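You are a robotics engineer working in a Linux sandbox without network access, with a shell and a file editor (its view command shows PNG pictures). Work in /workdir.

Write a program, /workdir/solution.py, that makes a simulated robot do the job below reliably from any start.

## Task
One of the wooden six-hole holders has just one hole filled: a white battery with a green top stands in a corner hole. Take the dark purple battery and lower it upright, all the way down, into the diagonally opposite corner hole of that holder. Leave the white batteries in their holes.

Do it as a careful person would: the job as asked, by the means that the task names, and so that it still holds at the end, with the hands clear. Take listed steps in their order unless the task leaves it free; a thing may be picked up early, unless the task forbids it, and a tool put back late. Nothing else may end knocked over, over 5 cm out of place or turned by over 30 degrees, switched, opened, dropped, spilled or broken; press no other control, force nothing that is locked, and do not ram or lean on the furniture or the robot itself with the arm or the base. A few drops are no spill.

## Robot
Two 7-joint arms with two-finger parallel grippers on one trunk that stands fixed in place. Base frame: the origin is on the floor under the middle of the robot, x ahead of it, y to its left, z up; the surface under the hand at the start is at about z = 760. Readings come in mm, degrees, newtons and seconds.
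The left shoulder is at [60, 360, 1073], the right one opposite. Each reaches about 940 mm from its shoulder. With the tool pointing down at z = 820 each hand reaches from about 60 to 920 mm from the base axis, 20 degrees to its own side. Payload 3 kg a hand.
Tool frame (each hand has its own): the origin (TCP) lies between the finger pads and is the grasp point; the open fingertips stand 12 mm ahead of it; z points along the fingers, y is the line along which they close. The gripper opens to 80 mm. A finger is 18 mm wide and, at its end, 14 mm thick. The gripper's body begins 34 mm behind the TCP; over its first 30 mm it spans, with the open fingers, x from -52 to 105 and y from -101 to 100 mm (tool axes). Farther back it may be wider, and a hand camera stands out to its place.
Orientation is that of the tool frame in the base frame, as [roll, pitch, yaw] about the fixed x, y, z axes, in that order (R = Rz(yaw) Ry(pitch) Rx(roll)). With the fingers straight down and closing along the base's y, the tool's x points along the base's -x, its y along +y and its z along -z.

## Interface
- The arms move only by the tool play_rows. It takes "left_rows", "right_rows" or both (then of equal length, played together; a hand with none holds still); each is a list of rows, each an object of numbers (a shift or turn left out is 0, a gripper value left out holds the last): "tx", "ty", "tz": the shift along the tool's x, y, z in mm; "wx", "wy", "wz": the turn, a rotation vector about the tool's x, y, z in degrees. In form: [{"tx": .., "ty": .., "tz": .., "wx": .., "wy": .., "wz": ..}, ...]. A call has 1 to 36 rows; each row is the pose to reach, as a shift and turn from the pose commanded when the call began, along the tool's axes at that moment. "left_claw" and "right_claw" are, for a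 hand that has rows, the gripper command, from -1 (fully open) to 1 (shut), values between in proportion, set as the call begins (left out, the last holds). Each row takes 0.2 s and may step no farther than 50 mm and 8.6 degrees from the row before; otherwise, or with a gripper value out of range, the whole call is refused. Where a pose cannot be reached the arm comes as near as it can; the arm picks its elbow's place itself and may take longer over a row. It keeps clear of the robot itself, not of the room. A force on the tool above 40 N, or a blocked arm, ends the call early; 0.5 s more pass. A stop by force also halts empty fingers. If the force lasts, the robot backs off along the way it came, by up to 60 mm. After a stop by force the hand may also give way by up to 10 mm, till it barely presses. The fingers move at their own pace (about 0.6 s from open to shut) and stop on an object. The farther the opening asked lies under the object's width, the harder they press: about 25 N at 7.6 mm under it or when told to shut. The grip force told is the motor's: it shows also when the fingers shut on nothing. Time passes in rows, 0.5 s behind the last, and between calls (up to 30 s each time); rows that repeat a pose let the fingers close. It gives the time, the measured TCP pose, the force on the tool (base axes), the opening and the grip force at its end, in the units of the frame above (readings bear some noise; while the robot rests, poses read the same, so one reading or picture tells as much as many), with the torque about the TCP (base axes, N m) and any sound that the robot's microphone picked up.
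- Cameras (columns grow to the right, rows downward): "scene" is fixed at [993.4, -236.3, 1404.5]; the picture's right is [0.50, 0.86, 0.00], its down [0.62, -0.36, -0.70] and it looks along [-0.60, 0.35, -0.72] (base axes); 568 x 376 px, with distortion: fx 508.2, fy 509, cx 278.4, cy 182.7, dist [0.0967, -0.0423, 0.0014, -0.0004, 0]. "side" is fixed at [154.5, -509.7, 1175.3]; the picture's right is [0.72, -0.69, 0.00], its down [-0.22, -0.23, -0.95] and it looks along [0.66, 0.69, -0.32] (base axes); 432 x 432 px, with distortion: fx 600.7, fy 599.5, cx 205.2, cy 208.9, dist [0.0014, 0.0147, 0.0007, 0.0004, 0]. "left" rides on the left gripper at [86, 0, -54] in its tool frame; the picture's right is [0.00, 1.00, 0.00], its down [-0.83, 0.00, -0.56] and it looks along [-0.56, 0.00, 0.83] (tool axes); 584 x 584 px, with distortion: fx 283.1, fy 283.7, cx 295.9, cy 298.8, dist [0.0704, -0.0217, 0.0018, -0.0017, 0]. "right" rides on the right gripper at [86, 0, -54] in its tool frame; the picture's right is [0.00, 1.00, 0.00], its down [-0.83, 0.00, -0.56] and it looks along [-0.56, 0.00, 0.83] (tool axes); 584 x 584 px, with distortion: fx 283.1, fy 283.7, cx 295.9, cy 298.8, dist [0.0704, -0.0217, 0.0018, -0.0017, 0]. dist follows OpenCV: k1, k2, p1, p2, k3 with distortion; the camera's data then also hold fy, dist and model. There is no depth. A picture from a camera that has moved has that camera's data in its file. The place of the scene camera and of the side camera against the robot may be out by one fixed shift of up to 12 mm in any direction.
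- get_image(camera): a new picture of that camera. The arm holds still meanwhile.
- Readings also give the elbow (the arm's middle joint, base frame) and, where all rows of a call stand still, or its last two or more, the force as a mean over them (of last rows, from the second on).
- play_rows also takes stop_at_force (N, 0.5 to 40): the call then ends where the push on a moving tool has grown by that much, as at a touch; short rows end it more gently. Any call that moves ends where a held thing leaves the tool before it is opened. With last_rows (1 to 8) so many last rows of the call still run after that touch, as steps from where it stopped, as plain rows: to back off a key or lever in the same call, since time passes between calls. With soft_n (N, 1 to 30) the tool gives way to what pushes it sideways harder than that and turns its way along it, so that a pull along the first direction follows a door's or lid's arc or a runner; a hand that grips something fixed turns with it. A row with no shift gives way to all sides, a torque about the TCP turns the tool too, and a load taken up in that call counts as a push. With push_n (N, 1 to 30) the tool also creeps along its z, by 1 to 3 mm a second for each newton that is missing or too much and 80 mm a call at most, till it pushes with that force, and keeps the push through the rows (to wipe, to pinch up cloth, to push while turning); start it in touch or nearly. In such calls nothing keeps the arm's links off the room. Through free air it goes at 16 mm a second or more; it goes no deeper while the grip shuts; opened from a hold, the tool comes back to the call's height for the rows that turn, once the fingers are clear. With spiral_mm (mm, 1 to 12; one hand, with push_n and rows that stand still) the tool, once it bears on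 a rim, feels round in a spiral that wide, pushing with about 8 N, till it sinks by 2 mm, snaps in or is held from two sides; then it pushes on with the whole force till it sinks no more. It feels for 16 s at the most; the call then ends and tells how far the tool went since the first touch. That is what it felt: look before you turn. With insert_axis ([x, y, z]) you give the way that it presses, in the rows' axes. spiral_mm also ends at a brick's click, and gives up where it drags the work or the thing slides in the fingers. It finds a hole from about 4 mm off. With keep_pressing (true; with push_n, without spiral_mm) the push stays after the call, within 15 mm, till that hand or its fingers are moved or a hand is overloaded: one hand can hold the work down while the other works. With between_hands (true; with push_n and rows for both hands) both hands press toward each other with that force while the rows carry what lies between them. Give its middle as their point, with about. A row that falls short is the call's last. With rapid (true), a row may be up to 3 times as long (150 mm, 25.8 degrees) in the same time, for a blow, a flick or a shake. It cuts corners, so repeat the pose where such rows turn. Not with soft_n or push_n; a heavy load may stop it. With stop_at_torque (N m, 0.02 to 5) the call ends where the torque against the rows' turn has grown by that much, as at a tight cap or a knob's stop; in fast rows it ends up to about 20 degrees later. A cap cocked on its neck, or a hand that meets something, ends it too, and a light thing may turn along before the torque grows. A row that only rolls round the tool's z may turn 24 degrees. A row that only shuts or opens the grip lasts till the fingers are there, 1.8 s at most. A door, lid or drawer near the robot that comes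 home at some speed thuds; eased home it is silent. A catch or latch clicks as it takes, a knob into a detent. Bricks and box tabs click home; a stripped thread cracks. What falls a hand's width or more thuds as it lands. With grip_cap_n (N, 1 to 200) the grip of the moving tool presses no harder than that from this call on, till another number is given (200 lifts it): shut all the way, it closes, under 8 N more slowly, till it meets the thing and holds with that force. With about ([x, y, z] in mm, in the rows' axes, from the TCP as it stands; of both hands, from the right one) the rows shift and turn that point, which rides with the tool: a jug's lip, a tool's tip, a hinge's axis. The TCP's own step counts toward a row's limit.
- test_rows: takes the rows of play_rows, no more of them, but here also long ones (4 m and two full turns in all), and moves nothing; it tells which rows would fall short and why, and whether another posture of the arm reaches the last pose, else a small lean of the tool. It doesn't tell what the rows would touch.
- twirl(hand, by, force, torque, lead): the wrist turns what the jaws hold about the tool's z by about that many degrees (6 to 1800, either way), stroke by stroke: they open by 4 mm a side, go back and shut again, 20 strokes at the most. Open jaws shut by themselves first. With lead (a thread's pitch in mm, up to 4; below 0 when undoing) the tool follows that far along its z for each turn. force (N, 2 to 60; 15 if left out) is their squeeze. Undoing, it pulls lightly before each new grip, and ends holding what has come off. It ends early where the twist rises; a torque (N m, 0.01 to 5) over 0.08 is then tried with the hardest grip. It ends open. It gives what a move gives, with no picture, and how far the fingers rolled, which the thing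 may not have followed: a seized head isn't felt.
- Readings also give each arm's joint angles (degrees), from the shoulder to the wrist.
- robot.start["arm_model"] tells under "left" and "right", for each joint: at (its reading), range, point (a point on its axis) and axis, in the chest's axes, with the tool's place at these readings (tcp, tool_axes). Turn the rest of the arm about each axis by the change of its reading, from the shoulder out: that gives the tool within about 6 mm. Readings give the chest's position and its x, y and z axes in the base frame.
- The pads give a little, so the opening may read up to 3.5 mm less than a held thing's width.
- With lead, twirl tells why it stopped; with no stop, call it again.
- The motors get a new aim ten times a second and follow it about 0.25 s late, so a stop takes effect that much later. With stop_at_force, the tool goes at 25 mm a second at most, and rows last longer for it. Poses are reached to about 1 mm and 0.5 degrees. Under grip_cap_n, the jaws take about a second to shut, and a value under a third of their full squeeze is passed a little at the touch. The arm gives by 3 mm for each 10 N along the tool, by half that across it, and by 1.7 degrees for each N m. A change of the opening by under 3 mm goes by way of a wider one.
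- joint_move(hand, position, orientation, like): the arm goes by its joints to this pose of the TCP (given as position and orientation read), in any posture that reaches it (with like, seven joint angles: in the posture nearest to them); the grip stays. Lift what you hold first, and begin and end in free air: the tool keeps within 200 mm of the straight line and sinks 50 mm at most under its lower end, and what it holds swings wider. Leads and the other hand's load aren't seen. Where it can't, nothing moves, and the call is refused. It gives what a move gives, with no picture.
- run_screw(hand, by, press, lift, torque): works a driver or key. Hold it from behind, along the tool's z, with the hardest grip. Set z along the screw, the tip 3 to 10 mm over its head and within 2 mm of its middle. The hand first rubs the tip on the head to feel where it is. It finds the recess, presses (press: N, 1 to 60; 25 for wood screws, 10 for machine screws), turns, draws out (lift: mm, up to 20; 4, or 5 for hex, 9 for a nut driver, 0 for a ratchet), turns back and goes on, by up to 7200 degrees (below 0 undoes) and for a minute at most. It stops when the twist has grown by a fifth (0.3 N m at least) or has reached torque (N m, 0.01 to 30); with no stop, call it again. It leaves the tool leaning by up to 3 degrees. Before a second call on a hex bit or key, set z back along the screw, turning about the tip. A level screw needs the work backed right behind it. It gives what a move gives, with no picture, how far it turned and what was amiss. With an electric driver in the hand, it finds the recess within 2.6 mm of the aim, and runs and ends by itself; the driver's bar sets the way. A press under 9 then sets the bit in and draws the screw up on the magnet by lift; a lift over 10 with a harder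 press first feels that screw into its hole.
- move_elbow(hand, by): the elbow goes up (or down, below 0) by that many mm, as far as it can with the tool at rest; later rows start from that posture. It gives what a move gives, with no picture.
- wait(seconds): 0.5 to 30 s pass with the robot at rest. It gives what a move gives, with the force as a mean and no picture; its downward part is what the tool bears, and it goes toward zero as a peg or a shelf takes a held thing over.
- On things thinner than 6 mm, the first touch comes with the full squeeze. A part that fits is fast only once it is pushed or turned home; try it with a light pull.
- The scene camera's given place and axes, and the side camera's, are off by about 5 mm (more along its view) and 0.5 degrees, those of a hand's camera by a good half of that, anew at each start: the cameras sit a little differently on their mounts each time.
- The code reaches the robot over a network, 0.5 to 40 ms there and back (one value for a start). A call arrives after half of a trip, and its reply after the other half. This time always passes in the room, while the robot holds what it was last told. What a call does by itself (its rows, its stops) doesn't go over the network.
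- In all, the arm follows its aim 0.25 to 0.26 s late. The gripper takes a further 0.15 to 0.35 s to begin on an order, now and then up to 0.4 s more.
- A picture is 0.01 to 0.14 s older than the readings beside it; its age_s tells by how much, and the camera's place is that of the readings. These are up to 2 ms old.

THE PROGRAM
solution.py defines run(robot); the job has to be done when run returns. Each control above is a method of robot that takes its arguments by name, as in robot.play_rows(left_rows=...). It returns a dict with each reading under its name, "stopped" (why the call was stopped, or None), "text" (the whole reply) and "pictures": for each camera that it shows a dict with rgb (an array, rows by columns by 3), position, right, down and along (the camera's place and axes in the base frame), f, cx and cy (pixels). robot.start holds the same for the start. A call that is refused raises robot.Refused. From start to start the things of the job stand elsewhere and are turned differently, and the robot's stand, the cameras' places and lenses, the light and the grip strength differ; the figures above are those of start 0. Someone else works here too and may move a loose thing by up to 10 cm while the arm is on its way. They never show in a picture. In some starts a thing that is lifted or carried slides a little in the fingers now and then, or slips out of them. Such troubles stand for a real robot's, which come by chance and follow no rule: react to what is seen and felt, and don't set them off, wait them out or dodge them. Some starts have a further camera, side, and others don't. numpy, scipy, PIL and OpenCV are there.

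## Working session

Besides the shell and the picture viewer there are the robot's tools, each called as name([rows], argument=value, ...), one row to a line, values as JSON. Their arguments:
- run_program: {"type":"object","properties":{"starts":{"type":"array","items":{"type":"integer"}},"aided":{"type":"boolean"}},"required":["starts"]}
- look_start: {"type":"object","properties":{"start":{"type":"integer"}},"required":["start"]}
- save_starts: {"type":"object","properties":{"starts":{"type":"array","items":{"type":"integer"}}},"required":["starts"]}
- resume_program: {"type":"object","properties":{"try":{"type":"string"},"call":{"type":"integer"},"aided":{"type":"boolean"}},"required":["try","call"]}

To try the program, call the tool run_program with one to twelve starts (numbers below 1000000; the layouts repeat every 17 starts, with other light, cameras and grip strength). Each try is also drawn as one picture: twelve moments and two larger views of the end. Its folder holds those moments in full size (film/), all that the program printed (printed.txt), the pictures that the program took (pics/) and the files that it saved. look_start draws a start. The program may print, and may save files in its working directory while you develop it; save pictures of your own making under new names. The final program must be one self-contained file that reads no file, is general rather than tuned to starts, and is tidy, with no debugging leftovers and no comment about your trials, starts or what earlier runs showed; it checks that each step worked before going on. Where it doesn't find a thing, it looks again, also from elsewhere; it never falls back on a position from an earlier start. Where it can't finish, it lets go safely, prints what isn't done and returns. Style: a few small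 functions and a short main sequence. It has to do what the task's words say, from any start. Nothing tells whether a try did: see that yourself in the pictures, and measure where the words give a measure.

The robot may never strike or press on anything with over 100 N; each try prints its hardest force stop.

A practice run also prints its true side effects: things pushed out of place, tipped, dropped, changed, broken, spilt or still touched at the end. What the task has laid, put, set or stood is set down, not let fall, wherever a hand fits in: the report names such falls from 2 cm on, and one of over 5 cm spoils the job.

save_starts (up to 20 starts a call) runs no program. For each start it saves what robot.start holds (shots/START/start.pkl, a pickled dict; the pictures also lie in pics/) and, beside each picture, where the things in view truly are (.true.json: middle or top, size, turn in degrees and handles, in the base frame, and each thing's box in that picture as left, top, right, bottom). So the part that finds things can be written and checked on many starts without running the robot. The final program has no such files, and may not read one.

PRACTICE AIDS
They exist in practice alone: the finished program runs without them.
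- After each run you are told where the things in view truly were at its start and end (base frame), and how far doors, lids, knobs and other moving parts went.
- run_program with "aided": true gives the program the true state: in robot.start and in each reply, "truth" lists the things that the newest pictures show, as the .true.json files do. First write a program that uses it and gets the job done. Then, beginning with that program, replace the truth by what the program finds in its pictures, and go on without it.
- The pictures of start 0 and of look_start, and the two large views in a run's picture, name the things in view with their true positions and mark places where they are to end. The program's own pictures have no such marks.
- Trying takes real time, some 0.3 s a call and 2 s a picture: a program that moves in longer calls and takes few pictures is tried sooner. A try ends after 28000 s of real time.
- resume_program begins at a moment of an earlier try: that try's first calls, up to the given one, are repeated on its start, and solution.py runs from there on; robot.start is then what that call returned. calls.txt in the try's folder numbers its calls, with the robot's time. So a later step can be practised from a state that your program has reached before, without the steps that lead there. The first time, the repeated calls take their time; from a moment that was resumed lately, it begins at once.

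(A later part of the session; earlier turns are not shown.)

View /workdir/v/final.png

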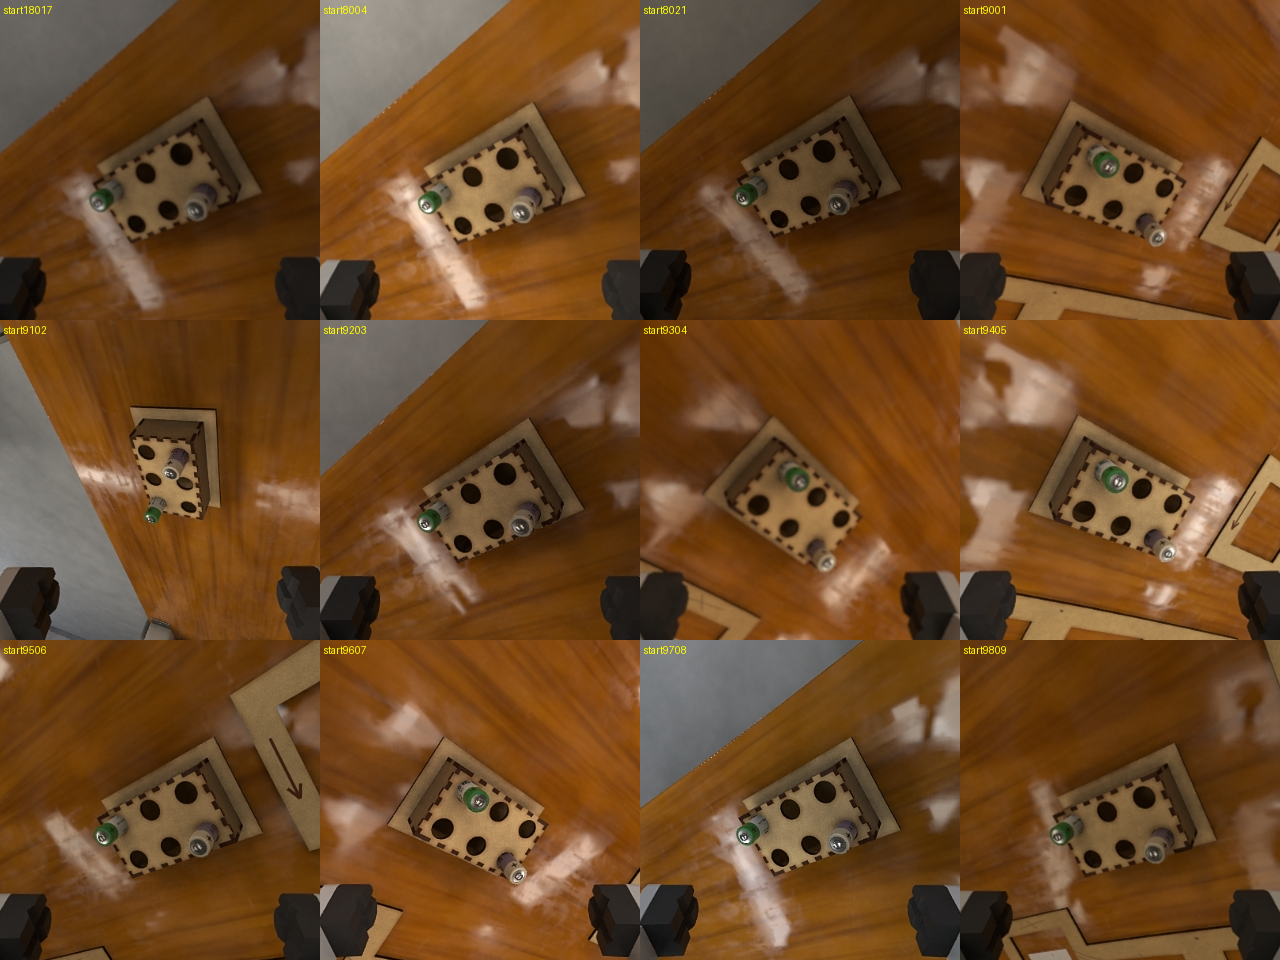

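run_program(starts=[120012,230019,340010,450017,560010,670018,780010,890012,915151,26262,37373,48484])

```text
start 120012: the program ran to its end; ended at 63 s after 39 calls; force stops 0; side effects: none; picture: runs/022_start120012/film.png
truly, at the start (base frame, mm): alkaline battery middle [728.0, 166.0, 816.0], turned -90.0 degrees; wooden battery holder front right hole top [712.0, 154.0, 763.0], turned -90.0 degrees; tester first spring contact middle [501.0, 335.0, 787.0], slid to -0.0 (shut 0.0, open 4.0); tester button middle [511.0, 295.0, 781.0], slid to -0.0 (shut 0.0, open 2.0); battery tester middle [515.0, 315.0, 777.0], turned -90.0 degrees; charger start button middle [594.0, 405.0, 787.0], slid to -0.0 (shut 0.0, open 2.0); charger fourth spring contact middle [628.0, 405.0, 793.0], slid to -0.0 (shut 0.0, open 4.0); zinc carbon battery middle [495.0, 408.0, 770.0], turned 90.0 degrees; square wooden frame middle [724.0, -173.0, 761.0], turned -90.0 degrees; small wooden box middle [495.0, 430.0, 776.0], turned -90.0 degrees; zinc carbon battery middle [495.0, 430.0, 770.0], turned -90.0 degrees; recycling tub lid middle [510.0, 560.0, 841.0], turned -90.0 degrees; zinc carbon battery middle [495.0, 452.0, 770.0], turned -90.0 degrees; first label left end middle [567.0, 198.0, 760.0], turned to -0.0 degrees (shut -150.0, open 150.0); battery charger middle [630.0, 450.0, 780.0], turned -90.0 degrees; fourth label left end middle [527.0, -156.0, 760.0], turned to -0.0 degrees (shut -150.0, open 150.0)
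truly, at the end (base frame, mm): alkaline battery middle [713.0, 154.0, 788.0], turned -90.0 degrees; wooden battery holder front right hole top [712.0, 154.0, 763.0], turned -90.0 degrees; torch head middle [490.0, -300.0, 821.0], turned -90.0 degrees; rechargeable battery middle [490.0, -380.0, 788.0], turned 10.0 degrees; tester first spring contact middle [501.0, 335.0, 787.0], slid to -0.0 (shut 0.0, open 4.0); rechargeable battery middle [490.0, -410.0, 788.0], turned 80.0 degrees; torch button middle [478.0, -300.0, 786.0], slid to -0.0 (shut 0.0, open 2.0); rechargeable battery middle [490.0, -440.0, 788.0], turned 150.0 degrees; pocket torch middle [490.0, -300.0, 785.0], turned -90.0 degrees; tester button middle [511.0, 295.0, 781.0], slid to -0.0 (shut 0.0, open 2.0); zinc carbon battery middle [495.0, 408.0, 770.0], turned 90.0 degrees; rechargeables rack middle [505.0, -410.0, 775.0], turned -90.0 degrees; battery tester middle [515.0, 315.0, 777.0], turned -90.0 degrees; small wooden box middle [495.0, 430.0, 776.0], turned -90.0 degrees; recycling tub lid middle [510.0, 560.0, 841.0], turned -90.0 degrees; zinc carbon battery middle [495.0, 430.0, 770.0], turned -90.0 degrees
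truly, parts that move: tester first spring contact slides from 0 (shut) to 4 (open) mm: -0 at the start, -0 to -0 on the way, -0 at the end; tester button slides from 0 (shut) to 2 (open) mm: -0 at the start, -0 to -0 on the way, -0 at the end; charger start button slides from 0 (shut) to 2 (open) mm: -0 at the start, -0 to -0 on the way, -0 at the end; charger fourth spring contact slides from 0 (shut) to 4 (open) mm: -0 at the start, -0 to -0 on the way, -0 at the end; first label left end turns from -150 (shut) to 150 (open) degrees: -0 at the start, -0 to -0 on the way, -0 at the end; fourth label left end turns from -150 (shut) to 150 (open) degrees: -0 at the start, -0 to -0 on the way, -0 at the end; motor rig first spring contact slides from 0 (shut) to 4 (open) mm: -0 at the start, -0 to -0 on the way, -0 at the end; first label right end turns from -150 (shut) to 150 (open) degrees: -0 at the start, -0 to -0 on the way, -0 at the end
Done: the purple battery is seated in the corner opposite the green-topped one.

start 230019: the program ran to its end; ended at 66 s after 43 calls; force stops 0; side effects: none; picture: runs/022_start230019/film.png
truly, at the start (base frame, mm): alkaline battery middle [728.0, 166.0, 816.0], turned -90.0 degrees; wooden battery holder front right hole top [712.0, 154.0, 763.0], turned -90.0 degrees; tester first spring contact middle [501.0, 335.0, 787.0], slid to -0.0 (shut 0.0, open 4.0); tester button middle [511.0, 295.0, 781.0], slid to -0.0 (shut 0.0, open 2.0); battery tester middle [515.0, 315.0, 777.0], turned -90.0 degrees; zinc carbon battery middle [495.0, 408.0, 770.0], turned 90.0 degrees; small wooden box middle [495.0, 430.0, 776.0], turned -90.0 degrees; paper label middle [524.0, -60.0, 760.0],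 turned -90.0 degrees; zinc carbon battery middle [495.0, 430.0, 770.0], turned -90.0 degrees; third label left end middle [524.0, -38.0, 760.0], turned to -0.0 degrees (shut -150.0, open 150.0); third label right end middle [524.0, -83.0, 760.0], turned to -0.0 degrees (shut -150.0, open 150.0); long wooden template middle [546.0, 0.0, 761.0], turned -90.0 degrees; zinc carbon battery middle [495.0, 452.0, 770.0], turned -90.0 degrees; fourth label left end middle [527.0, -156.0, 760.0], turned to -0.0 degrees (shut -150.0, open 150.0); second label right end middle [524.0, 37.0, 760.0], turned to -0.0 degrees (shut -150.0, open 150.0); charger start button middle [594.0, 405.0, 787.0], slid to -0.0 (shut 0.0, open 2.0)
truly, at the end (base frame, mm): alkaline battery middle [713.0, 154.0, 788.0], turned -90.0 degrees; wooden battery holder front right hole top [712.0, 154.0, 763.0], turned -90.0 degrees; torch head middle [490.0, -300.0, 821.0], turned -90.0 degrees; rechargeable battery middle [490.0, -380.0, 788.0], turned 10.0 degrees; tester first spring contact middle [501.0, 335.0, 787.0], slid to -0.0 (shut 0.0, open 4.0); rechargeable battery middle [490.0, -410.0, 788.0], turned 80.0 degrees; torch button middle [478.0, -300.0, 786.0], slid to -0.0 (shut 0.0, open 2.0); rechargeable battery middle [490.0, -440.0, 788.0], turned 150.0 degrees; pocket torch middle [490.0, -300.0, 785.0], turned -90.0 degrees; tester button middle [511.0, 295.0, 781.0], slid to -0.0 (shut 0.0, open 2.0); rechargeables rack middle [505.0, -410.0, 775.0], turned -90.0 degrees; battery tester middle [515.0, 315.0, 777.0], turned -90.0 degrees; zinc carbon battery middle [495.0, 408.0, 770.0], turned 90.0 degrees; small wooden box middle [495.0, 430.0, 776.0], turned -90.0 degrees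; zinc carbon battery middle [495.0, 430.0, 770.0], turned -90.0 degrees; recycling tub lid middle [510.0, 560.0, 841.0], turned -90.0 degrees
truly, parts that move: tester first spring contact slides from 0 (shut) to 4 (open) mm: -0 at the start, -0 to -0 on the way, -0 at the end; tester button slides from 0 (shut) to 2 (open) mm: -0 at the start, -0 to -0 on the way, -0 at the end; third label left end turns from -150 (shut) to 150 (open) degrees: -0 at the start, -0 to -0 on the way, -0 at the end; third label right end turns from -150 (shut) to 150 (open) degrees: -0 at the start, -0 to -0 on the way, -0 at the end; fourth label left end turns from -150 (shut) to 150 (open) degrees: -0 at the start, -0 to -0 on the way, -0 at the end; second label right end turns from -150 (shut) to 150 (open) degrees: -0 at the start, -0 to -0 on the way, -0 at the end; charger start button slides from 0 (shut) to 2 (open) mm: -0 at the start, -0 to -0 on the way, -0 at the end; torch button slides from 0 (shut) to 2 (open) mm: -0 at the start, -0 to -0 on the way, -0 at the end
Done: the purple battery is seated in the corner opposite the green-topped one.

start 340010: the program ran to its end; ended at 68 s after 41 calls; force stops 0; side effects: none; picture: runs/022_start340010/film.png
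truly, at the start (base frame, mm): alkaline battery middle [849.0, -63.0, 816.0], turned -90.0 degrees; wooden battery holder front right hole top [833.0, -75.0, 763.0], turned -90.0 degrees; torch head middle [490.0, -350.0, 821.0], turned -90.0 degrees; torch button middle [478.0, -350.0, 786.0], slid to -0.0 (shut 0.0, open 2.0); pocket torch middle [490.0, -350.0, 785.0], turned -90.0 degrees; fourth label right end middle [527.0, -251.0, 760.0], turned to -0.0 degrees (shut -150.0, open 150.0); paper label middle [527.0, -228.0, 760.0], turned -90.0 degrees; rechargeable battery middle [490.0, -430.0, 788.0], turned 10.0 degrees; fourth label left end middle [527.0, -206.0, 760.0], turned to -0.0 degrees (shut -150.0, open 150.0); tester button middle [511.0, 245.0, 781.0], slid to -0.0 (shut 0.0, open 2.0); paper label middle [567.0, 126.0, 760.0], turned -90.0 degrees; first label left end middle [567.0, 148.0, 760.0], turned to -0.0 degrees (shut -150.0, open 150.0); first label right end middle [567.0, 104.0, 760.0], turned to -0.0 degrees (shut -150.0, open 150.0); tester first spring contact middle [501.0, 285.0, 787.0], slid to -0.0 (shut 0.0, open 4.0); second label left end middle [524.0, 32.0, 760.0], turned to -0.0 degrees (shut -150.0, open 150.0); rechargeable battery middle [490.0, -460.0, 788.0], turned 80.0 degrees
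truly, at the end (base frame, mm): alkaline battery middle [834.0, -76.0, 788.0], turned -90.0 degrees; wooden battery holder front right hole top [833.0, -75.0, 763.0], turned -90.0 degrees; torch head middle [490.0, -350.0, 821.0], turned -90.0 degrees; recycling tub lid middle [510.0, 510.0, 841.0], turned -90.0 degrees; torch button middle [478.0, -350.0, 786.0], slid to -0.0 (shut 0.0, open 2.0); pocket torch middle [490.0, -350.0, 785.0], turned -90.0 degrees; rechargeable battery middle [490.0, -430.0, 788.0], turned 10.0 degrees; tester first spring contact middle [501.0, 285.0, 787.0], slid to -0.0 (shut 0.0, open 4.0); rechargeable battery middle [490.0, -460.0, 788.0], turned 80.0 degrees; small wooden box middle [495.0, 380.0, 776.0], turned -90.0 degrees; zinc carbon battery middle [495.0, 358.0, 770.0], turned 90.0 degrees; zinc carbon battery middle [495.0, 380.0, 770.0], turned -90.0 degrees; zinc carbon battery middle [495.0, 402.0, 770.0], turned -90.0 degrees; charger start button middle [594.0, 355.0, 787.0], slid to -0.0 (shut 0.0, open 2.0); rechargeable battery middle [490.0, -490.0, 788.0], turned 150.0 degrees; tester button middle [511.0, 245.0, 781.0], slid to -0.0 (shut 0.0, open 2.0)
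truly, parts that move: torch button slides from 0 (shut) to 2 (open) mm: -0 at the start, -0 to -0 on the way, -0 at the end; fourth label right end turns from -150 (shut) to 150 (open) degrees: -0 at the start, -0 to -0 on the way, -0 at the end; fourth label left end turns from -150 (shut) to 150 (open) degrees: -0 at the start, -0 to -0 on the way, -0 at the end; tester button slides from 0 (shut) to 2 (open) mm: -0 at the start, -0 to -0 on the way, -0 at the end; first label left end turns from -150 (shut) to 150 (open) degrees: -0 at the start, -0 to -0 on the way, -0 at the end; first label right end turns from -150 (shut) to 150 (open) degrees: -0 at the start, -0 to -0 on the way, -0 at the end; tester first spring contact slides from 0 (shut) to 4 (open) mm: -0 at the start, -0 to -0 on the way, -0 at the end; second label left end turns from -150 (shut) to 150 (open) degrees: -0 at the start, -0 to -0 on the way, -0 at the end
Done: the purple battery is seated in the corner opposite the green-topped one.

start 450017: the program ran to its end; ended at 70 s after 45 calls; force stops 0; side effects: none; picture: runs/022_start450017/film.png
truly, at the start (base frame, mm): alkaline battery middle [849.0, -63.0, 816.0], turned -90.0 degrees; wooden battery holder front right hole top [833.0, -75.0, 763.0], turned -90.0 degrees; torch head middle [490.0, -350.0, 821.0], turned -90.0 degrees; torch button middle [478.0, -350.0, 786.0], slid to -0.0 (shut 0.0, open 2.0); pocket torch middle [490.0, -350.0, 785.0], turned -90.0 degrees; fourth label right end middle [527.0, -251.0, 760.0], turned to -0.0 degrees (shut -150.0, open 150.0); rechargeable battery middle [490.0, -430.0, 788.0], turned 10.0 degrees; paper label middle [527.0, -228.0, 760.0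], turned -90.0 degrees; tester button middle [511.0, 245.0, 781.0], slid to -0.0 (shut 0.0, open 2.0); fourth label left end middle [527.0, -206.0, 760.0], turned to -0.0 degrees (shut -150.0, open 150.0); tester first spring contact middle [501.0, 285.0, 787.0], slid to -0.0 (shut 0.0, open 4.0); charger fourth spring contact middle [628.0, 355.0, 793.0], slid to -0.0 (shut 0.0, open 4.0); charger start button middle [594.0, 355.0, 787.0], slid to -0.0 (shut 0.0, open 2.0); battery tester middle [515.0, 265.0, 777.0], turned -90.0 degrees; rechargeable battery middle [490.0, -460.0, 788.0], turned 80.0 degrees; first label left end middle [567.0, 148.0, 760.0], turned to -0.0 degrees (shut -150.0, open 150.0)
truly, at the end (base frame, mm): alkaline battery middle [834.0, -76.0, 788.0], turned -90.0 degrees; wooden battery holder front right hole top [833.0, -75.0, 763.0], turned -90.0 degrees; torch head middle [490.0, -350.0, 821.0], turned -90.0 degrees; recycling tub lid middle [510.0, 510.0, 841.0], turned -90.0 degrees; torch button middle [478.0, -350.0, 786.0], slid to -0.0 (shut 0.0, open 2.0); pocket torch middle [490.0, -350.0, 785.0], turned -90.0 degrees; rechargeable battery middle [490.0, -430.0, 788.0], turned 10.0 degrees; tester first spring contact middle [501.0, 285.0, 787.0], slid to -0.0 (shut 0.0, open 4.0); small wooden box middle [495.0, 380.0, 776.0], turned -90.0 degrees; zinc carbon battery middle [495.0, 358.0, 770.0], turned 90.0 degrees; zinc carbon battery middle [495.0, 380.0, 770.0], turned -90.0 degrees; rechargeable battery middle [490.0, -460.0, 788.0], turned 80.0 degrees; zinc carbon battery middle [495.0, 402.0, 770.0], turned -90.0 degrees; charger start button middle [594.0, 355.0, 787.0], slid to -0.0 (shut 0.0, open 2.0);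 rechargeable battery middle [490.0, -490.0, 788.0], turned 150.0 degrees; tester button middle [511.0, 245.0, 781.0], slid to -0.0 (shut 0.0, open 2.0)
truly, parts that move: torch button slides from 0 (shut) to 2 (open) mm: -0 at the start, -0 to -0 on the way, -0 at the end; fourth label right end turns from -150 (shut) to 150 (open) degrees: -0 at the start, -0 to -0 on the way, -0 at the end; tester button slides from 0 (shut) to 2 (open) mm: -0 at the start, -0 to -0 on the way, -0 at the end; fourth label left end turns from -150 (shut) to 150 (open) degrees: -0 at the start, -0 to -0 on the way, -0 at the end; tester first spring contact slides from 0 (shut) to 4 (open) mm: -0 at the start, -0 to -0 on the way, -0 at the end; charger fourth spring contact slides from 0 (shut) to 4 (open) mm: -0 at the start, -0 to -0 on the way, -0 at the end; charger start button slides from 0 (shut) to 2 (open) mm: -0 at the start, -0 to -0 on the way, -0 at the end; first label left end turns from -150 (shut) to 150 (open) degrees: -0 at the start, -0 to -0 on the way, -0 at the end
Done: the purple battery is seated in the corner opposite the green-topped one.

start 560010: the program ran to its end; ended at 71 s after 47 calls; force stops 0; side effects: none; picture: runs/022_start560010/film.png
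truly, at the start (base frame, mm): alkaline battery middle [778.0, 62.0, 816.0], turned -90.0 degrees; wooden battery holder front right hole top [762.0, 50.0, 763.0], turned -90.0 degrees; tester button middle [561.0, 295.0, 781.0], slid to -0.0 (shut 0.0, open 2.0); tester first spring contact middle [551.0, 335.0, 787.0], slid to -0.0 (shut 0.0, open 4.0); battery tester middle [565.0, 315.0, 777.0], turned -90.0 degrees; torch head middle [540.0, -300.0, 821.0], turned -90.0 degrees; first label left end middle [617.0, 198.0, 760.0], turned to -0.0 degrees (shut -150.0, open 150.0); paper label middle [617.0, 176.0, 760.0], turned -90.0 degrees; first label right end middle [617.0, 154.0, 760.0], turned to -0.0 degrees (shut -150.0, open 150.0); paper label middle [577.0, -178.0, 760.0], turned -90.0 degrees; fourth label left end middle [577.0, -156.0, 760.0], turned to -0.0 degrees (shut -150.0, open 150.0); fourth label right end middle [577.0, -201.0, 760.0], turned to -0.0 degrees (shut -150.0, open 150.0); charger start button middle [644.0, 405.0, 787.0], slid to -0.0 (shut 0.0, open 2.0); square wooden frame middle [774.0, -173.0, 761.0], turned -90.0 degrees; charger fourth spring contact middle [678.0, 405.0, 793.0], slid to -0.0 (shut 0.0, open 4.0); third label right end middle [574.0, -83.0, 760.0], turned to -0.0 degrees (shut -150.0, open 150.0)
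truly, at the end (base frame, mm): alkaline battery middle [762.0, 50.0, 788.0], turned -89.0 degrees; wooden battery holder front right hole top [762.0, 50.0, 763.0], turned -90.0 degrees; torch head middle [540.0, -300.0, 821.0], turned -90.0 degrees; rechargeable battery middle [540.0, -380.0, 788.0], turned 10.0 degrees; tester first spring contact middle [551.0, 335.0, 787.0], slid to -0.0 (shut 0.0, open 4.0); rechargeable battery middle [540.0, -410.0, 788.0], turned 80.0 degrees; torch button middle [528.0, -300.0, 786.0], slid to -0.0 (shut 0.0, open 2.0); rechargeable battery middle [540.0, -440.0, 788.0], turned 150.0 degrees; pocket torch middle [540.0, -300.0, 785.0], turned -90.0 degrees; tester button middle [561.0, 295.0, 781.0], slid to -0.0 (shut 0.0, open 2.0); rechargeables rack middle [555.0, -410.0, 775.0], turned -90.0 degrees; battery tester middle [565.0, 315.0, 777.0], turned -90.0 degrees; small wooden box middle [545.0, 430.0, 776.0], turned -90.0 degrees; zinc carbon battery middle [545.0, 430.0, 770.0], turned -90.0 degrees; recycling tub lid middle [560.0, 560.0, 841.0], turned -90.0 degrees; zinc carbon battery middle [545.0, 452.0, 770.0], turned -90.0 degrees
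truly, parts that move: tester button slides from 0 (shut) to 2 (open) mm: -0 at the start, -0 to -0 on the way, -0 at the end; tester first spring contact slides from 0 (shut) to 4 (open) mm: -0 at the start, -0 to -0 on the way, -0 at the end; first label left end turns from -150 (shut) to 150 (open) degrees: -0 at the start, -0 to -0 on the way, -0 at the end; first label right end turns from -150 (shut) to 150 (open) degrees: -0 at the start, -0 to -0 on the way, -0 at the end; fourth label left end turns from -150 (shut) to 150 (open) degrees: -0 at the start, -0 to -0 on the way, -0 at the end; fourth label right end turns from -150 (shut) to 150 (open) degrees: -0 at the start, -0 to -0 on the way, -0 at the end; charger start button slides from 0 (shut) to 2 (open) mm: -0 at the start, -0 to -0 on the way, -0 at the end; charger fourth spring contact slides from 0 (shut) to 4 (open) mm: -0 at the start, -0 to -0 on the way, -0 at the end
Done: the purple battery is seated in the corner opposite the green-topped one.

start 670018: the program ran to its end; ended at 70 s after 45 calls; force stops 0; side effects: none; picture: runs/022_start670018/film.png
truly, at the start (base frame, mm): alkaline battery middle [878.0, -13.0, 816.0], turned -90.0 degrees; wooden battery holder front right hole top [862.0, -25.0, 763.0], turned -90.0 degrees; torch head middle [540.0, -300.0, 821.0], turned -90.0 degrees; pocket torch middle [540.0, -300.0, 785.0], turned -90.0 degrees; rechargeable battery middle [540.0, -380.0, 788.0], turned 10.0 degrees; tester button middle [561.0, 295.0, 781.0], slid to -0.0 (shut 0.0, open 2.0); paper label middle [617.0, 176.0, 760.0], turned -90.0 degrees; first label right end middle [617.0, 154.0, 760.0], turned to -0.0 degrees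 (shut -150.0, open 150.0); first label left end middle [617.0, 198.0, 760.0], turned to -0.0 degrees (shut -150.0, open 150.0); fourth label right end middle [577.0, -201.0, 760.0], turned to -0.0 degrees (shut -150.0, open 150.0); second label left end middle [574.0, 82.0, 760.0], turned to -0.0 degrees (shut -150.0, open 150.0); rechargeable battery middle [540.0, -410.0, 788.0], turned 80.0 degrees; motor rig first spring contact middle [704.0, -392.0, 775.0], slid to -0.0 (shut 0.0, open 4.0); paper label middle [577.0, -178.0, 760.0], turned -90.0 degrees; paper label middle [574.0, 60.0, 760.0], turned -90.0 degrees; tester first spring contact middle [551.0, 335.0, 787.0], slid to -0.0 (shut 0.0, open 4.0)
truly, at the end (base frame, mm): alkaline battery middle [862.0, -24.0, 788.0], turned -90.0 degrees; wooden battery holder front right hole top [862.0, -25.0, 763.0], turned -90.0 degrees; torch head middle [540.0, -300.0, 821.0], turned -90.0 degrees; rechargeable battery middle [540.0, -380.0, 788.0], turned 10.0 degrees; rechargeable battery middle [540.0, -410.0, 788.0], turned 80.0 degrees; tester first spring contact middle [551.0, 335.0, 787.0], slid to -0.0 (shut 0.0, open 4.0); torch button middle [528.0, -300.0, 786.0], slid to -0.0 (shut 0.0, open 2.0); rechargeable battery middle [540.0, -440.0, 788.0], turned 150.0 degrees; pocket torch middle [540.0, -300.0, 785.0], turned -90.0 degrees; tester button middle [561.0, 295.0, 781.0], slid to -0.0 (shut 0.0, open 2.0); rechargeables rack middle [555.0, -410.0, 775.0], turned -90.0 degrees; zinc carbon battery middle [545.0, 408.0, 770.0], turned 90.0 degrees; battery tester middle [565.0, 315.0, 777.0], turned -90.0 degrees; small wooden box middle [545.0, 430.0, 776.0], turned -90.0 degrees; zinc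 carbon battery middle [545.0, 430.0, 770.0], turned -90.0 degrees; recycling tub lid middle [560.0, 560.0, 841.0], turned -90.0 degrees
truly, parts that move: tester button slides from 0 (shut) to 2 (open) mm: -0 at the start, -0 to -0 on the way, -0 at the end; first label right end turns from -150 (shut) to 150 (open) degrees: -0 at the start, -0 to -0 on the way, -0 at the end; first label left end turns from -150 (shut) to 150 (open) degrees: -0 at the start, -0 to -0 on the way, -0 at the end; fourth label right end turns from -150 (shut) to 150 (open) degrees: -0 at the start, -0 to -0 on the way, -0 at the end; second label left end turns from -150 (shut) to 150 (open) degrees: -0 at the start, -0 to -0 on the way, -0 at the end; motor rig first spring contact slides from 0 (shut) to 4 (open) mm: -0 at the start, -0 to -0 on the way, -0 at the end; tester first spring contact slides from 0 (shut) to 4 (open) mm: -0 at the start, -0 to -0 on the way, -0 at the end; third label left end turns from -150 (shut) to 150 (open) degrees: -0 at the start, -0 to -0 on the way, -0 at the end
Done: the purple battery is seated in the corner opposite the green-topped one.

start 780010: the program ran to its end; ended at 227 s after 141 calls; force stops 0; side effects: none; picture: runs/022_start780010/film.png
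truly, at the start (base frame, mm): alkaline battery middle [723.0, 115.0, 816.0], turned -37.0 degrees; wooden battery holder front right hole top [712.0, 124.0, 763.0], turned -90.0 degrees; tester first spring contact middle [501.0, 335.0, 787.0], slid to -0.0 (shut 0.0, open 4.0); charger start button middle [594.0, 405.0, 787.0], slid to -0.0 (shut 0.0, open 2.0); charger fourth spring contact middle [628.0, 405.0, 793.0], slid to -0.0 (shut 0.0, open 4.0); tester button middle [511.0, 295.0, 781.0], slid to -0.0 (shut 0.0, open 2.0); charger third spring contact middle [628.0, 435.0, 793.0], slid to -0.0 (shut 0.0, open 4.0); battery tester middle [515.0, 315.0, 777.0], turned -90.0 degrees; zinc carbon battery middle [495.0, 408.0, 770.0], turned 90.0 degrees; charger second spring contact middle [628.0, 465.0, 793.0], slid to -0.0 (shut 0.0, open 4.0); small wooden box middle [495.0, 430.0, 776.0], turned -90.0 degrees; zinc carbon battery middle [495.0, 430.0, 770.0], turned -90.0 degrees; zinc carbon battery middle [495.0, 452.0, 770.0], turned -90.0 degrees; recycling tub lid middle [510.0, 560.0, 841.0], turned -90.0 degrees; battery charger middle [630.0, 450.0, 780.0], turned -90.0 degrees; charger first spring contact middle [628.0, 495.0, 793.0], slid to -0.0 (shut 0.0, open 4.0)
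truly, at the end (base frame, mm): alkaline battery middle [723.0, 115.0, 816.0], turned -37.0 degrees; wooden battery holder front right hole top [712.0, 124.0, 763.0], turned -90.0 degrees; torch head middle [490.0, -300.0, 821.0], turned -90.0 degrees; rechargeable battery middle [490.0, -380.0, 788.0], turned 10.0 degrees; tester first spring contact middle [501.0, 335.0, 787.0], slid to -0.0 (shut 0.0, open 4.0); rechargeable battery middle [490.0, -410.0, 788.0], turned 80.0 degrees; torch button middle [478.0, -300.0, 786.0], slid to -0.0 (shut 0.0, open 2.0); rechargeable battery middle [490.0, -440.0, 788.0], turned 150.0 degrees; pocket torch middle [490.0, -300.0, 785.0], turned -90.0 degrees; tester button middle [511.0, 295.0, 781.0], slid to -0.0 (shut 0.0, open 2.0); rechargeables rack middle [505.0, -410.0, 775.0], turned -90.0 degrees; battery tester middle [515.0, 315.0, 777.0], turned -90.0 degrees; small wooden box middle [495.0, 430.0, 776.0], turned -90.0 degrees; zinc carbon battery middle [495.0, 430.0, 770.0], turned -90.0 degrees; recycling tub lid middle [510.0, 560.0, 841.0], turned -90.0 degrees; charger start button middle [594.0, 405.0, 787.0], slid to -0.0 (shut 0.0, open 2.0)
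truly, parts that move: tester first spring contact slides from 0 (shut) to 4 (open) mm: -0 at the start, -0 to -0 on the way, -0 at the end; charger start button slides from 0 (shut) to 2 (open) mm: -0 at the start, -0 to -0 on the way, -0 at the end; charger fourth spring contact slides from 0 (shut) to 4 (open) mm: -0 at the start, -0 to -0 on the way, -0 at the end; tester button slides from 0 (shut) to 2 (open) mm: -0 at the start, -0 to -0 on the way, -0 at the end; charger third spring contact slides from 0 (shut) to 4 (open) mm: -0 at the start, -0 to -0 on the way, -0 at the end; charger second spring contact slides from 0 (shut) to 4 (open) mm: -0 at the start, -0 to -0 on the way, -0 at the end; charger first spring contact slides from 0 (shut) to 4 (open) mm: -0 at the start, -0 to -0 on the way, -0 at the end; first label right end turns from -150 (shut) to 150 (open) degrees: -0 at the start, -0 to -0 on the way, -0 at the end
Setback: the holder and the purple battery were not both seen clearly.
Setback: the holder and the purple battery were not both seen clearly.
Setback: the holder and the purple battery were not both seen clearly.
Setback: the holder and the purple battery were not both seen clearly.
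Setback: the holder and the purple battery were not both seen clearly.
Setback: the holder and the purple battery were not both seen clearly.
Setback: the holder and the purple battery were not both seen clearly.
Setback: the holder and the purple battery were not both seen clearly.
Setback: the holder and the purple battery were not both seen clearly.
Not done: the purple battery is not seated in its hole.

start 890012: the program ran to its end; ended at 69 s after 45 calls; force stops 0; side effects: none; picture: runs/022_start890012/film.png
truly, at the start (base frame, mm): alkaline battery middle [728.0, 122.0, 816.0], turned -90.0 degrees; wooden battery holder front right hole top [712.0, 110.0, 763.0], turned -90.0 degrees; tester first spring contact middle [501.0, 335.0, 787.0], slid to -0.0 (shut 0.0, open 4.0); tester button middle [511.0, 295.0, 781.0], slid to -0.0 (shut 0.0, open 2.0); battery tester middle [515.0, 315.0, 777.0], turned -90.0 degrees; charger start button middle [594.0, 405.0, 787.0], slid to -0.0 (shut 0.0, open 2.0); zinc carbon battery middle [495.0, 408.0, 770.0], turned 90.0 degrees; charger fourth spring contact middle [628.0, 405.0, 793.0], slid to -0.0 (shut 0.0, open 4.0); small wooden box middle [495.0, 430.0, 776.0], turned -90.0 degrees; zinc carbon battery middle [495.0, 430.0, 770.0], turned -90.0 degrees; charger third spring contact middle [628.0, 435.0, 793.0], slid to -0.0 (shut 0.0, open 4.0); zinc carbon battery middle [495.0, 452.0, 770.0], turned -90.0 degrees; charger second spring contact middle [628.0, 465.0, 793.0], slid to -0.0 (shut 0.0, open 4.0); recycling tub lid middle [510.0, 560.0, 841.0], turned -90.0 degrees; battery charger middle [630.0, 450.0, 780.0], turned -90.0 degrees; charger first spring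 contact middle [628.0, 495.0, 793.0], slid to -0.0 (shut 0.0, open 4.0)
truly, at the end (base frame, mm): alkaline battery middle [713.0, 109.0, 788.0], turned -90.0 degrees; wooden battery holder front right hole top [713.0, 109.0, 763.0], turned -90.0 degrees; torch head middle [490.0, -300.0, 821.0], turned -90.0 degrees; rechargeable battery middle [490.0, -380.0, 788.0], turned 10.0 degrees; rechargeable battery middle [490.0, -410.0, 788.0], turned 80.0 degrees; torch button middle [478.0, -300.0, 786.0], slid to -0.0 (shut 0.0, open 2.0); rechargeable battery middle [490.0, -440.0, 788.0], turned 150.0 degrees; pocket torch middle [490.0, -300.0, 785.0], turned -90.0 degrees; tester button middle [511.0, 295.0, 781.0], slid to -0.0 (shut 0.0, open 2.0); battery tester middle [515.0, 315.0, 777.0], turned -90.0 degrees; rechargeables rack middle [505.0, -410.0, 775.0], turned -90.0 degrees; small wooden box middle [495.0, 430.0, 776.0], turned -90.0 degrees; zinc carbon battery middle [495.0, 430.0, 770.0], turned -90.0 degrees; recycling tub lid middle [510.0, 560.0, 841.0], turned -90.0 degrees; charger start button middle [594.0, 405.0, 787.0], slid to -0.0 (shut 0.0, open 2.0); zinc carbon battery middle [495.0, 452.0, 770.0], turned -90.0 degrees
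truly, parts that move: tester first spring contact slides from 0 (shut) to 4 (open) mm: -0 at the start, -0 to -0 on the way, -0 at the end; tester button slides from 0 (shut) to 2 (open) mm: -0 at the start, -0 to -0 on the way, -0 at the end; charger start button slides from 0 (shut) to 2 (open) mm: -0 at the start, -0 to -0 on the way, -0 at the end; charger fourth spring contact slides from 0 (shut) to 4 (open) mm: -0 at the start, -0 to -0 on the way, -0 at the end; charger third spring contact slides from 0 (shut) to 4 (open) mm: -0 at the start, -0 to -0 on the way, -0 at the end; charger second spring contact slides from 0 (shut) to 4 (open) mm: -0 at the start, -0 to -0 on the way, -0 at the end; charger first spring contact slides from 0 (shut) to 4 (open) mm: -0 at the start, -0 to -0 on the way, -0 at the end; torch button slides from 0 (shut) to 2 (open) mm: -0 at the start, -0 to -0 on the way, -0 at the end
Done: the purple battery is seated in the corner opposite the green-topped one.

start 915151: the program ran to its end; ended at 62 s after 37 calls; force stops 0; side effects: none; picture: runs/022_start915151/film.png
truly, at the start (base frame, mm): alkaline battery middle [834.0, -63.0, 816.0], turned -90.0 degrees; wooden battery holder front right hole top [818.0, -75.0, 763.0], turned -90.0 degrees; torch head middle [540.0, -350.0, 821.0], turned -90.0 degrees; tester first spring contact middle [551.0, 285.0, 787.0], slid to -0.0 (shut 0.0, open 4.0); tester button middle [561.0, 245.0, 781.0], slid to -0.0 (shut 0.0, open 2.0); torch button middle [528.0, -350.0, 786.0], slid to -0.0 (shut 0.0, open 2.0); pocket torch middle [540.0, -350.0, 785.0], turned -90.0 degrees; battery tester middle [565.0, 265.0, 777.0], turned -90.0 degrees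; charger start button middle [644.0, 355.0, 787.0], slid to -0.0 (shut 0.0, open 2.0); charger fourth spring contact middle [678.0, 355.0, 793.0], slid to -0.0 (shut 0.0, open 4.0); fourth label right end middle [577.0, -251.0, 760.0], turned to -0.0 degrees (shut -150.0, open 150.0); rechargeable battery middle [540.0, -430.0, 788.0], turned 10.0 degrees; paper label middle [577.0, -228.0, 760.0], turned -90.0 degrees; first label left end middle [617.0, 148.0, 760.0], turned to -0.0 degrees (shut -150.0, open 150.0); charger third spring contact middle [678.0, 385.0, 793.0], slid to -0.0 (shut 0.0, open 4.0); fourth label left end middle [577.0, -206.0, 760.0], turned to -0.0 degrees (shut -150.0, open 150.0)
truly, at the end (base frame, mm): alkaline battery middle [819.0, -75.0, 788.0], turned -90.0 degrees; wooden battery holder front right hole top [818.0, -75.0, 763.0], turned -90.0 degrees; torch head middle [540.0, -350.0, 821.0], turned -90.0 degrees; torch button middle [528.0, -350.0, 786.0], slid to -0.0 (shut 0.0, open 2.0); recycling tub lid middle [560.0, 510.0, 841.0], turned -90.0 degrees; pocket torch middle [540.0, -350.0, 785.0], turned -90.0 degrees; rechargeable battery middle [540.0, -430.0, 788.0], turned 10.0 degrees; tester first spring contact middle [551.0, 285.0, 787.0], slid to -0.0 (shut 0.0, open 4.0); rechargeable battery middle [540.0, -460.0, 788.0], turned 80.0 degrees; small wooden box middle [545.0, 380.0, 776.0], turned -90.0 degrees; zinc carbon battery middle [545.0, 358.0, 770.0], turned 90.0 degrees; zinc carbon battery middle [545.0, 380.0, 770.0], turned -90.0 degrees; zinc carbon battery middle [545.0, 402.0, 770.0], turned -90.0 degrees; rechargeable battery middle [540.0, -490.0, 788.0], turned 150.0 degrees; rechargeables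 rack middle [555.0, -460.0, 775.0], turned -90.0 degrees; tester button middle [561.0, 245.0, 781.0], slid to -0.0 (shut 0.0, open 2.0)
truly, parts that move: tester first spring contact slides from 0 (shut) to 4 (open) mm: -0 at the start, -0 to -0 on the way, -0 at the end; tester button slides from 0 (shut) to 2 (open) mm: -0 at the start, -0 to -0 on the way, -0 at the end; torch button slides from 0 (shut) to 2 (open) mm: -0 at the start, -0 to -0 on the way, -0 at the end; charger start button slides from 0 (shut) to 2 (open) mm: -0 at the start, -0 to -0 on the way, -0 at the end; charger fourth spring contact slides from 0 (shut) to 4 (open) mm: -0 at the start, -0 to -0 on the way, -0 at the end; fourth label right end turns from -150 (shut) to 150 (open) degrees: -0 at the start, -0 to -0 on the way, -0 at the end; first label left end turns from -150 (shut) to 150 (open) degrees: -0 at the start, -0 to -0 on the way, -0 at the end; charger third spring contact slides from 0 (shut) to 4 (open) mm: -0 at the start, -0 to -0 on the way, -0 at the end
Done: the purple battery is seated in the corner opposite the green-topped one.

start 26262: the program ran to its end; ended at 88 s after 60 calls; force stops 0; side effects: none; picture: runs/022_start26262/film.png
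truly, at the start (base frame, mm): alkaline battery middle [878.0, -13.0, 816.0], turned -90.0 degrees; wooden battery holder front right hole top [862.0, -25.0, 763.0], turned -90.0 degrees; torch head middle [540.0, -300.0, 821.0], turned -90.0 degrees; pocket torch middle [540.0, -300.0, 785.0], turned -90.0 degrees; fourth label right end middle [577.0, -201.0, 760.0], turned to -0.0 degrees (shut -150.0, open 150.0); paper label middle [577.0, -178.0, 760.0], turned -90.0 degrees; rechargeable battery middle [540.0, -380.0, 788.0], turned 10.0 degrees; paper label middle [617.0, 176.0, 760.0], turned -90.0 degrees; first label right end middle [617.0, 154.0, 760.0], turned to -0.0 degrees (shut -150.0, open 150.0); fourth label left end middle [577.0, -156.0, 760.0], turned to -0.0 degrees (shut -150.0, open 150.0); first label left end middle [617.0, 198.0, 760.0], turned to -0.0 degrees (shut -150.0, open 150.0); tester button middle [561.0, 295.0, 781.0], slid to -0.0 (shut 0.0, open 2.0); second label left end middle [574.0, 82.0, 760.0], turned to -0.0 degrees (shut -150.0, open 150.0); rechargeable battery middle [540.0, -410.0, 788.0], turned 80.0 degrees; paper label middle [574.0, 60.0, 760.0], turned -90.0 degrees; tester first spring contact middle [551.0, 335.0, 787.0], slid to -0.0 (shut 0.0, open 4.0)
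truly, at the end (base frame, mm): alkaline battery middle [862.0, -21.0, 788.0], turned -91.0 degrees; wooden battery holder front right hole top [862.0, -22.0, 763.0], turned -91.0 degrees; torch head middle [540.0, -300.0, 821.0], turned -90.0 degrees; rechargeable battery middle [540.0, -380.0, 788.0], turned 10.0 degrees; rechargeable battery middle [540.0, -410.0, 788.0], turned 80.0 degrees; torch button middle [528.0, -300.0, 786.0], slid to -0.0 (shut 0.0, open 2.0); tester first spring contact middle [551.0, 335.0, 787.0], slid to -0.0 (shut 0.0, open 4.0); rechargeable battery middle [540.0, -440.0, 788.0], turned 150.0 degrees; pocket torch middle [540.0, -300.0, 785.0], turned -90.0 degrees; tester button middle [561.0, 295.0, 781.0], slid to -0.0 (shut 0.0, open 2.0); rechargeables rack middle [555.0, -410.0, 775.0], turned -90.0 degrees; zinc carbon battery middle [545.0, 408.0, 770.0], turned 90.0 degrees; battery tester middle [565.0, 315.0, 777.0], turned -90.0 degrees; small wooden box middle [545.0, 430.0, 776.0], turned -90.0 degrees; zinc carbon battery middle [545.0, 430.0, 770.0], turned -90.0 degrees; recycling tub lid middle [560.0, 560.0, 841.0], turned -90.0 degrees
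truly, parts that move: fourth label right end turns from -150 (shut) to 150 (open) degrees: -0 at the start, -0 to -0 on the way, -0 at the end; first label right end turns from -150 (shut) to 150 (open) degrees: -0 at the start, -0 to -0 on the way, -0 at the end; fourth label left end turns from -150 (shut) to 150 (open) degrees: -0 at the start, -0 to -0 on the way, -0 at the end; first label left end turns from -150 (shut) to 150 (open) degrees: -0 at the start, -0 to -0 on the way, -0 at the end; tester button slides from 0 (shut) to 2 (open) mm: -0 at the start, -0 to -0 on the way, -0 at the end; second label left end turns from -150 (shut) to 150 (open) degrees: -0 at the start, -0 to -0 on the way, -0 at the end; tester first spring contact slides from 0 (shut) to 4 (open) mm: -0 at the start, -0 to -0 on the way, -0 at the end; third label left end turns from -150 (shut) to 150 (open) degrees: -0 at the start, -0 to -0 on the way, -0 at the end
Done: the purple battery is seated in the corner opposite the green-topped one.

start 37373: the program ran to its end; ended at 122 s after 98 calls; force stops 0; side effects: none; picture: runs/022_start37373/film.png
truly, at the start (base frame, mm): alkaline battery middle [834.0, -63.0, 816.0], turned -90.0 degrees; wooden battery holder front right hole top [818.0, -75.0, 763.0], turned -90.0 degrees; first label left end middle [617.0, 148.0, 760.0], turned to -0.0 degrees (shut -150.0, open 150.0); paper label middle [617.0, 126.0, 760.0], turned -90.0 degrees; first label right end middle [617.0, 103.0, 760.0], turned to -0.0 degrees (shut -150.0, open 150.0); torch head middle [540.0, -350.0, 821.0], turned -90.0 degrees; tester button middle [561.0, 245.0, 781.0], slid to -0.0 (shut 0.0, open 2.0);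 battery tester middle [565.0, 265.0, 777.0], turned -90.0 degrees; tester first spring contact middle [551.0, 285.0, 787.0], slid to -0.0 (shut 0.0, open 4.0); second label left end middle [574.0, 32.0, 760.0], turned to -0.0 degrees (shut -150.0, open 150.0); torch button middle [528.0, -350.0, 786.0], slid to -0.0 (shut 0.0, open 2.0); charger fourth spring contact middle [678.0, 355.0, 793.0], slid to -0.0 (shut 0.0, open 4.0); paper label middle [574.0, 10.0, 760.0], turned -90.0 degrees; pocket torch middle [540.0, -350.0, 785.0], turned -90.0 degrees; charger start button middle [644.0, 355.0, 787.0], slid to -0.0 (shut 0.0, open 2.0); paper label middle [577.0, -228.0, 760.0], turned -90.0 degrees
truly, at the end (base frame, mm): alkaline battery middle [818.0, -75.0, 788.0], turned -96.0 degrees; wooden battery holder front right hole top [817.0, -75.0, 763.0], turned -91.0 degrees; torch head middle [540.0, -350.0, 821.0], turned -90.0 degrees; recycling tub lid middle [560.0, 510.0, 841.0], turned -90.0 degrees; torch button middle [528.0, -350.0, 786.0], slid to -0.0 (shut 0.0, open 2.0); pocket torch middle [540.0, -350.0, 785.0], turned -90.0 degrees; rechargeable battery middle [540.0, -430.0, 788.0], turned 10.0 degrees; tester first spring contact middle [551.0, 285.0, 787.0], slid to -0.0 (shut 0.0, open 4.0); rechargeable battery middle [540.0, -460.0, 788.0], turned 80.0 degrees; small wooden box middle [545.0, 380.0, 776.0], turned -90.0 degrees; zinc carbon battery middle [545.0, 358.0, 770.0], turned 90.0 degrees; zinc carbon battery middle [545.0, 380.0, 770.0], turned -90.0 degrees; zinc carbon battery middle [545.0, 402.0, 770.0], turned -90.0 degrees; rechargeable battery middle [540.0, -490.0, 788.0], turned 150.0 degrees; tester button middle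 [561.0, 245.0, 781.0], slid to -0.0 (shut 0.0, open 2.0); rechargeables rack middle [555.0, -460.0, 775.0], turned -90.0 degrees
truly, parts that move: first label left end turns from -150 (shut) to 150 (open) degrees: -0 at the start, -0 to -0 on the way, -0 at the end; first label right end turns from -150 (shut) to 150 (open) degrees: -0 at the start, -0 to -0 on the way, -0 at the end; tester button slides from 0 (shut) to 2 (open) mm: -0 at the start, -0 to -0 on the way, -0 at the end; tester first spring contact slides from 0 (shut) to 4 (open) mm: -0 at the start, -0 to -0 on the way, -0 at the end; second label left end turns from -150 (shut) to 150 (open) degrees: -0 at the start, -0 to -0 on the way, -0 at the end; torch button slides from 0 (shut) to 2 (open) mm: -0 at the start, -0 to -0 on the way, -0 at the end; charger fourth spring contact slides from 0 (shut) to 4 (open) mm: -0 at the start, -0 to -0 on the way, -0 at the end; charger start button slides from 0 (shut) to 2 (open) mm: -0 at the start, -0 to -0 on the way, -0 at the end
Done: the purple battery is seated in the corner opposite the green-topped one.

start 48484: the program ran to its end; ended at 72 s after 51 calls; force stops 0; side effects: none; picture: runs/022_start48484/film.png
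truly, at the start (base frame, mm): alkaline battery middle [696.0, -13.0, 816.0], turned -90.0 degrees; wooden battery holder front right hole top [680.0, -25.0, 763.0], turned -90.0 degrees; torch head middle [490.0, -300.0, 821.0], turned -90.0 degrees; first label left end middle [567.0, 198.0, 760.0], turned to -0.0 degrees (shut -150.0, open 150.0); paper label middle [567.0, 176.0, 760.0], turned -90.0 degrees; first label right end middle [567.0, 154.0, 760.0], turned to -0.0 degrees (shut -150.0, open 150.0); tester button middle [511.0, 295.0, 781.0], slid to -0.0 (shut 0.0, open 2.0); paper label middle [527.0, -178.0, 760.0], turned -90.0 degrees; fourth label left end middle [527.0, -156.0, 760.0], turned to -0.0 degrees (shut -150.0, open 150.0); fourth label right end middle [527.0, -201.0, 760.0], turned to -0.0 degrees (shut -150.0, open 150.0); torch button middle [478.0, -300.0, 786.0], slid to -0.0 (shut 0.0, open 2.0); battery tester middle [515.0, 315.0, 777.0], turned -90.0 degrees; pocket torch middle [490.0, -300.0, 785.0], turned -90.0 degrees; tester first spring contact middle [501.0, 335.0, 787.0], slid to -0.0 (shut 0.0, open 4.0); third label right end middle [524.0, -83.0, 760.0], turned to -0.0 degrees (shut -150.0, open 150.0); rechargeable battery middle [710.0, 35.0, 788.0], turned -90.0 degrees
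truly, at the end (base frame, mm): alkaline battery middle [680.0, -25.0, 788.0], turned -90.0 degrees; wooden battery holder front right hole top [679.0, -25.0, 763.0], turned -90.0 degrees; torch head middle [490.0, -300.0, 821.0], turned -90.0 degrees; rechargeable battery middle [490.0, -380.0, 788.0], turned 10.0 degrees; tester first spring contact middle [501.0, 335.0, 787.0], slid to -0.0 (shut 0.0, open 4.0); rechargeable battery middle [490.0, -410.0, 788.0], turned 80.0 degrees; torch button middle [478.0, -300.0, 786.0], slid to -0.0 (shut 0.0, open 2.0); rechargeable battery middle [490.0, -440.0, 788.0], turned 150.0 degrees; pocket torch middle [490.0, -300.0, 785.0], turned -90.0 degrees; tester button middle [511.0, 295.0, 781.0], slid to -0.0 (shut 0.0, open 2.0); rechargeables rack middle [505.0, -410.0, 775.0], turned -90.0 degrees; battery tester middle [515.0, 315.0, 777.0], turned -90.0 degrees; zinc carbon battery middle [495.0, 408.0, 770.0], turned 90.0 degrees; small wooden box middle [495.0, 430.0, 776.0], turned -90.0 degrees; zinc carbon battery middle [495.0, 430.0, 770.0], turned -90.0 degrees; charger start button middle [594.0, 405.0, 787.0], slid to -0.0 (shut 0.0, open 2.0)
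truly, parts that move: first label left end turns from -150 (shut) to 150 (open) degrees: -0 at the start, -0 to -0 on the way, -0 at the end; first label right end turns from -150 (shut) to 150 (open) degrees: -0 at the start, -0 to -0 on the way, -0 at the end; tester button slides from 0 (shut) to 2 (open) mm: -0 at the start, -0 to -0 on the way, -0 at the end; fourth label left end turns from -150 (shut) to 150 (open) degrees: -0 at the start, -0 to -0 on the way, -0 at the end; fourth label right end turns from -150 (shut) to 150 (open) degrees: -0 at the start, -0 to -0 on the way, -0 at the end; torch button slides from 0 (shut) to 2 (open) mm: -0 at the start, -0 to -0 on the way, -0 at the end; tester first spring contact slides from 0 (shut) to 4 (open) mm: -0 at the start, -0 to -0 on the way, -0 at the end; third label right end turns from -150 (shut) to 150 (open) degrees: -0 at the start, -0 to -0 on the way, -0 at the end
Done: the purple battery is seated in the corner opposite the green-topped one.
```

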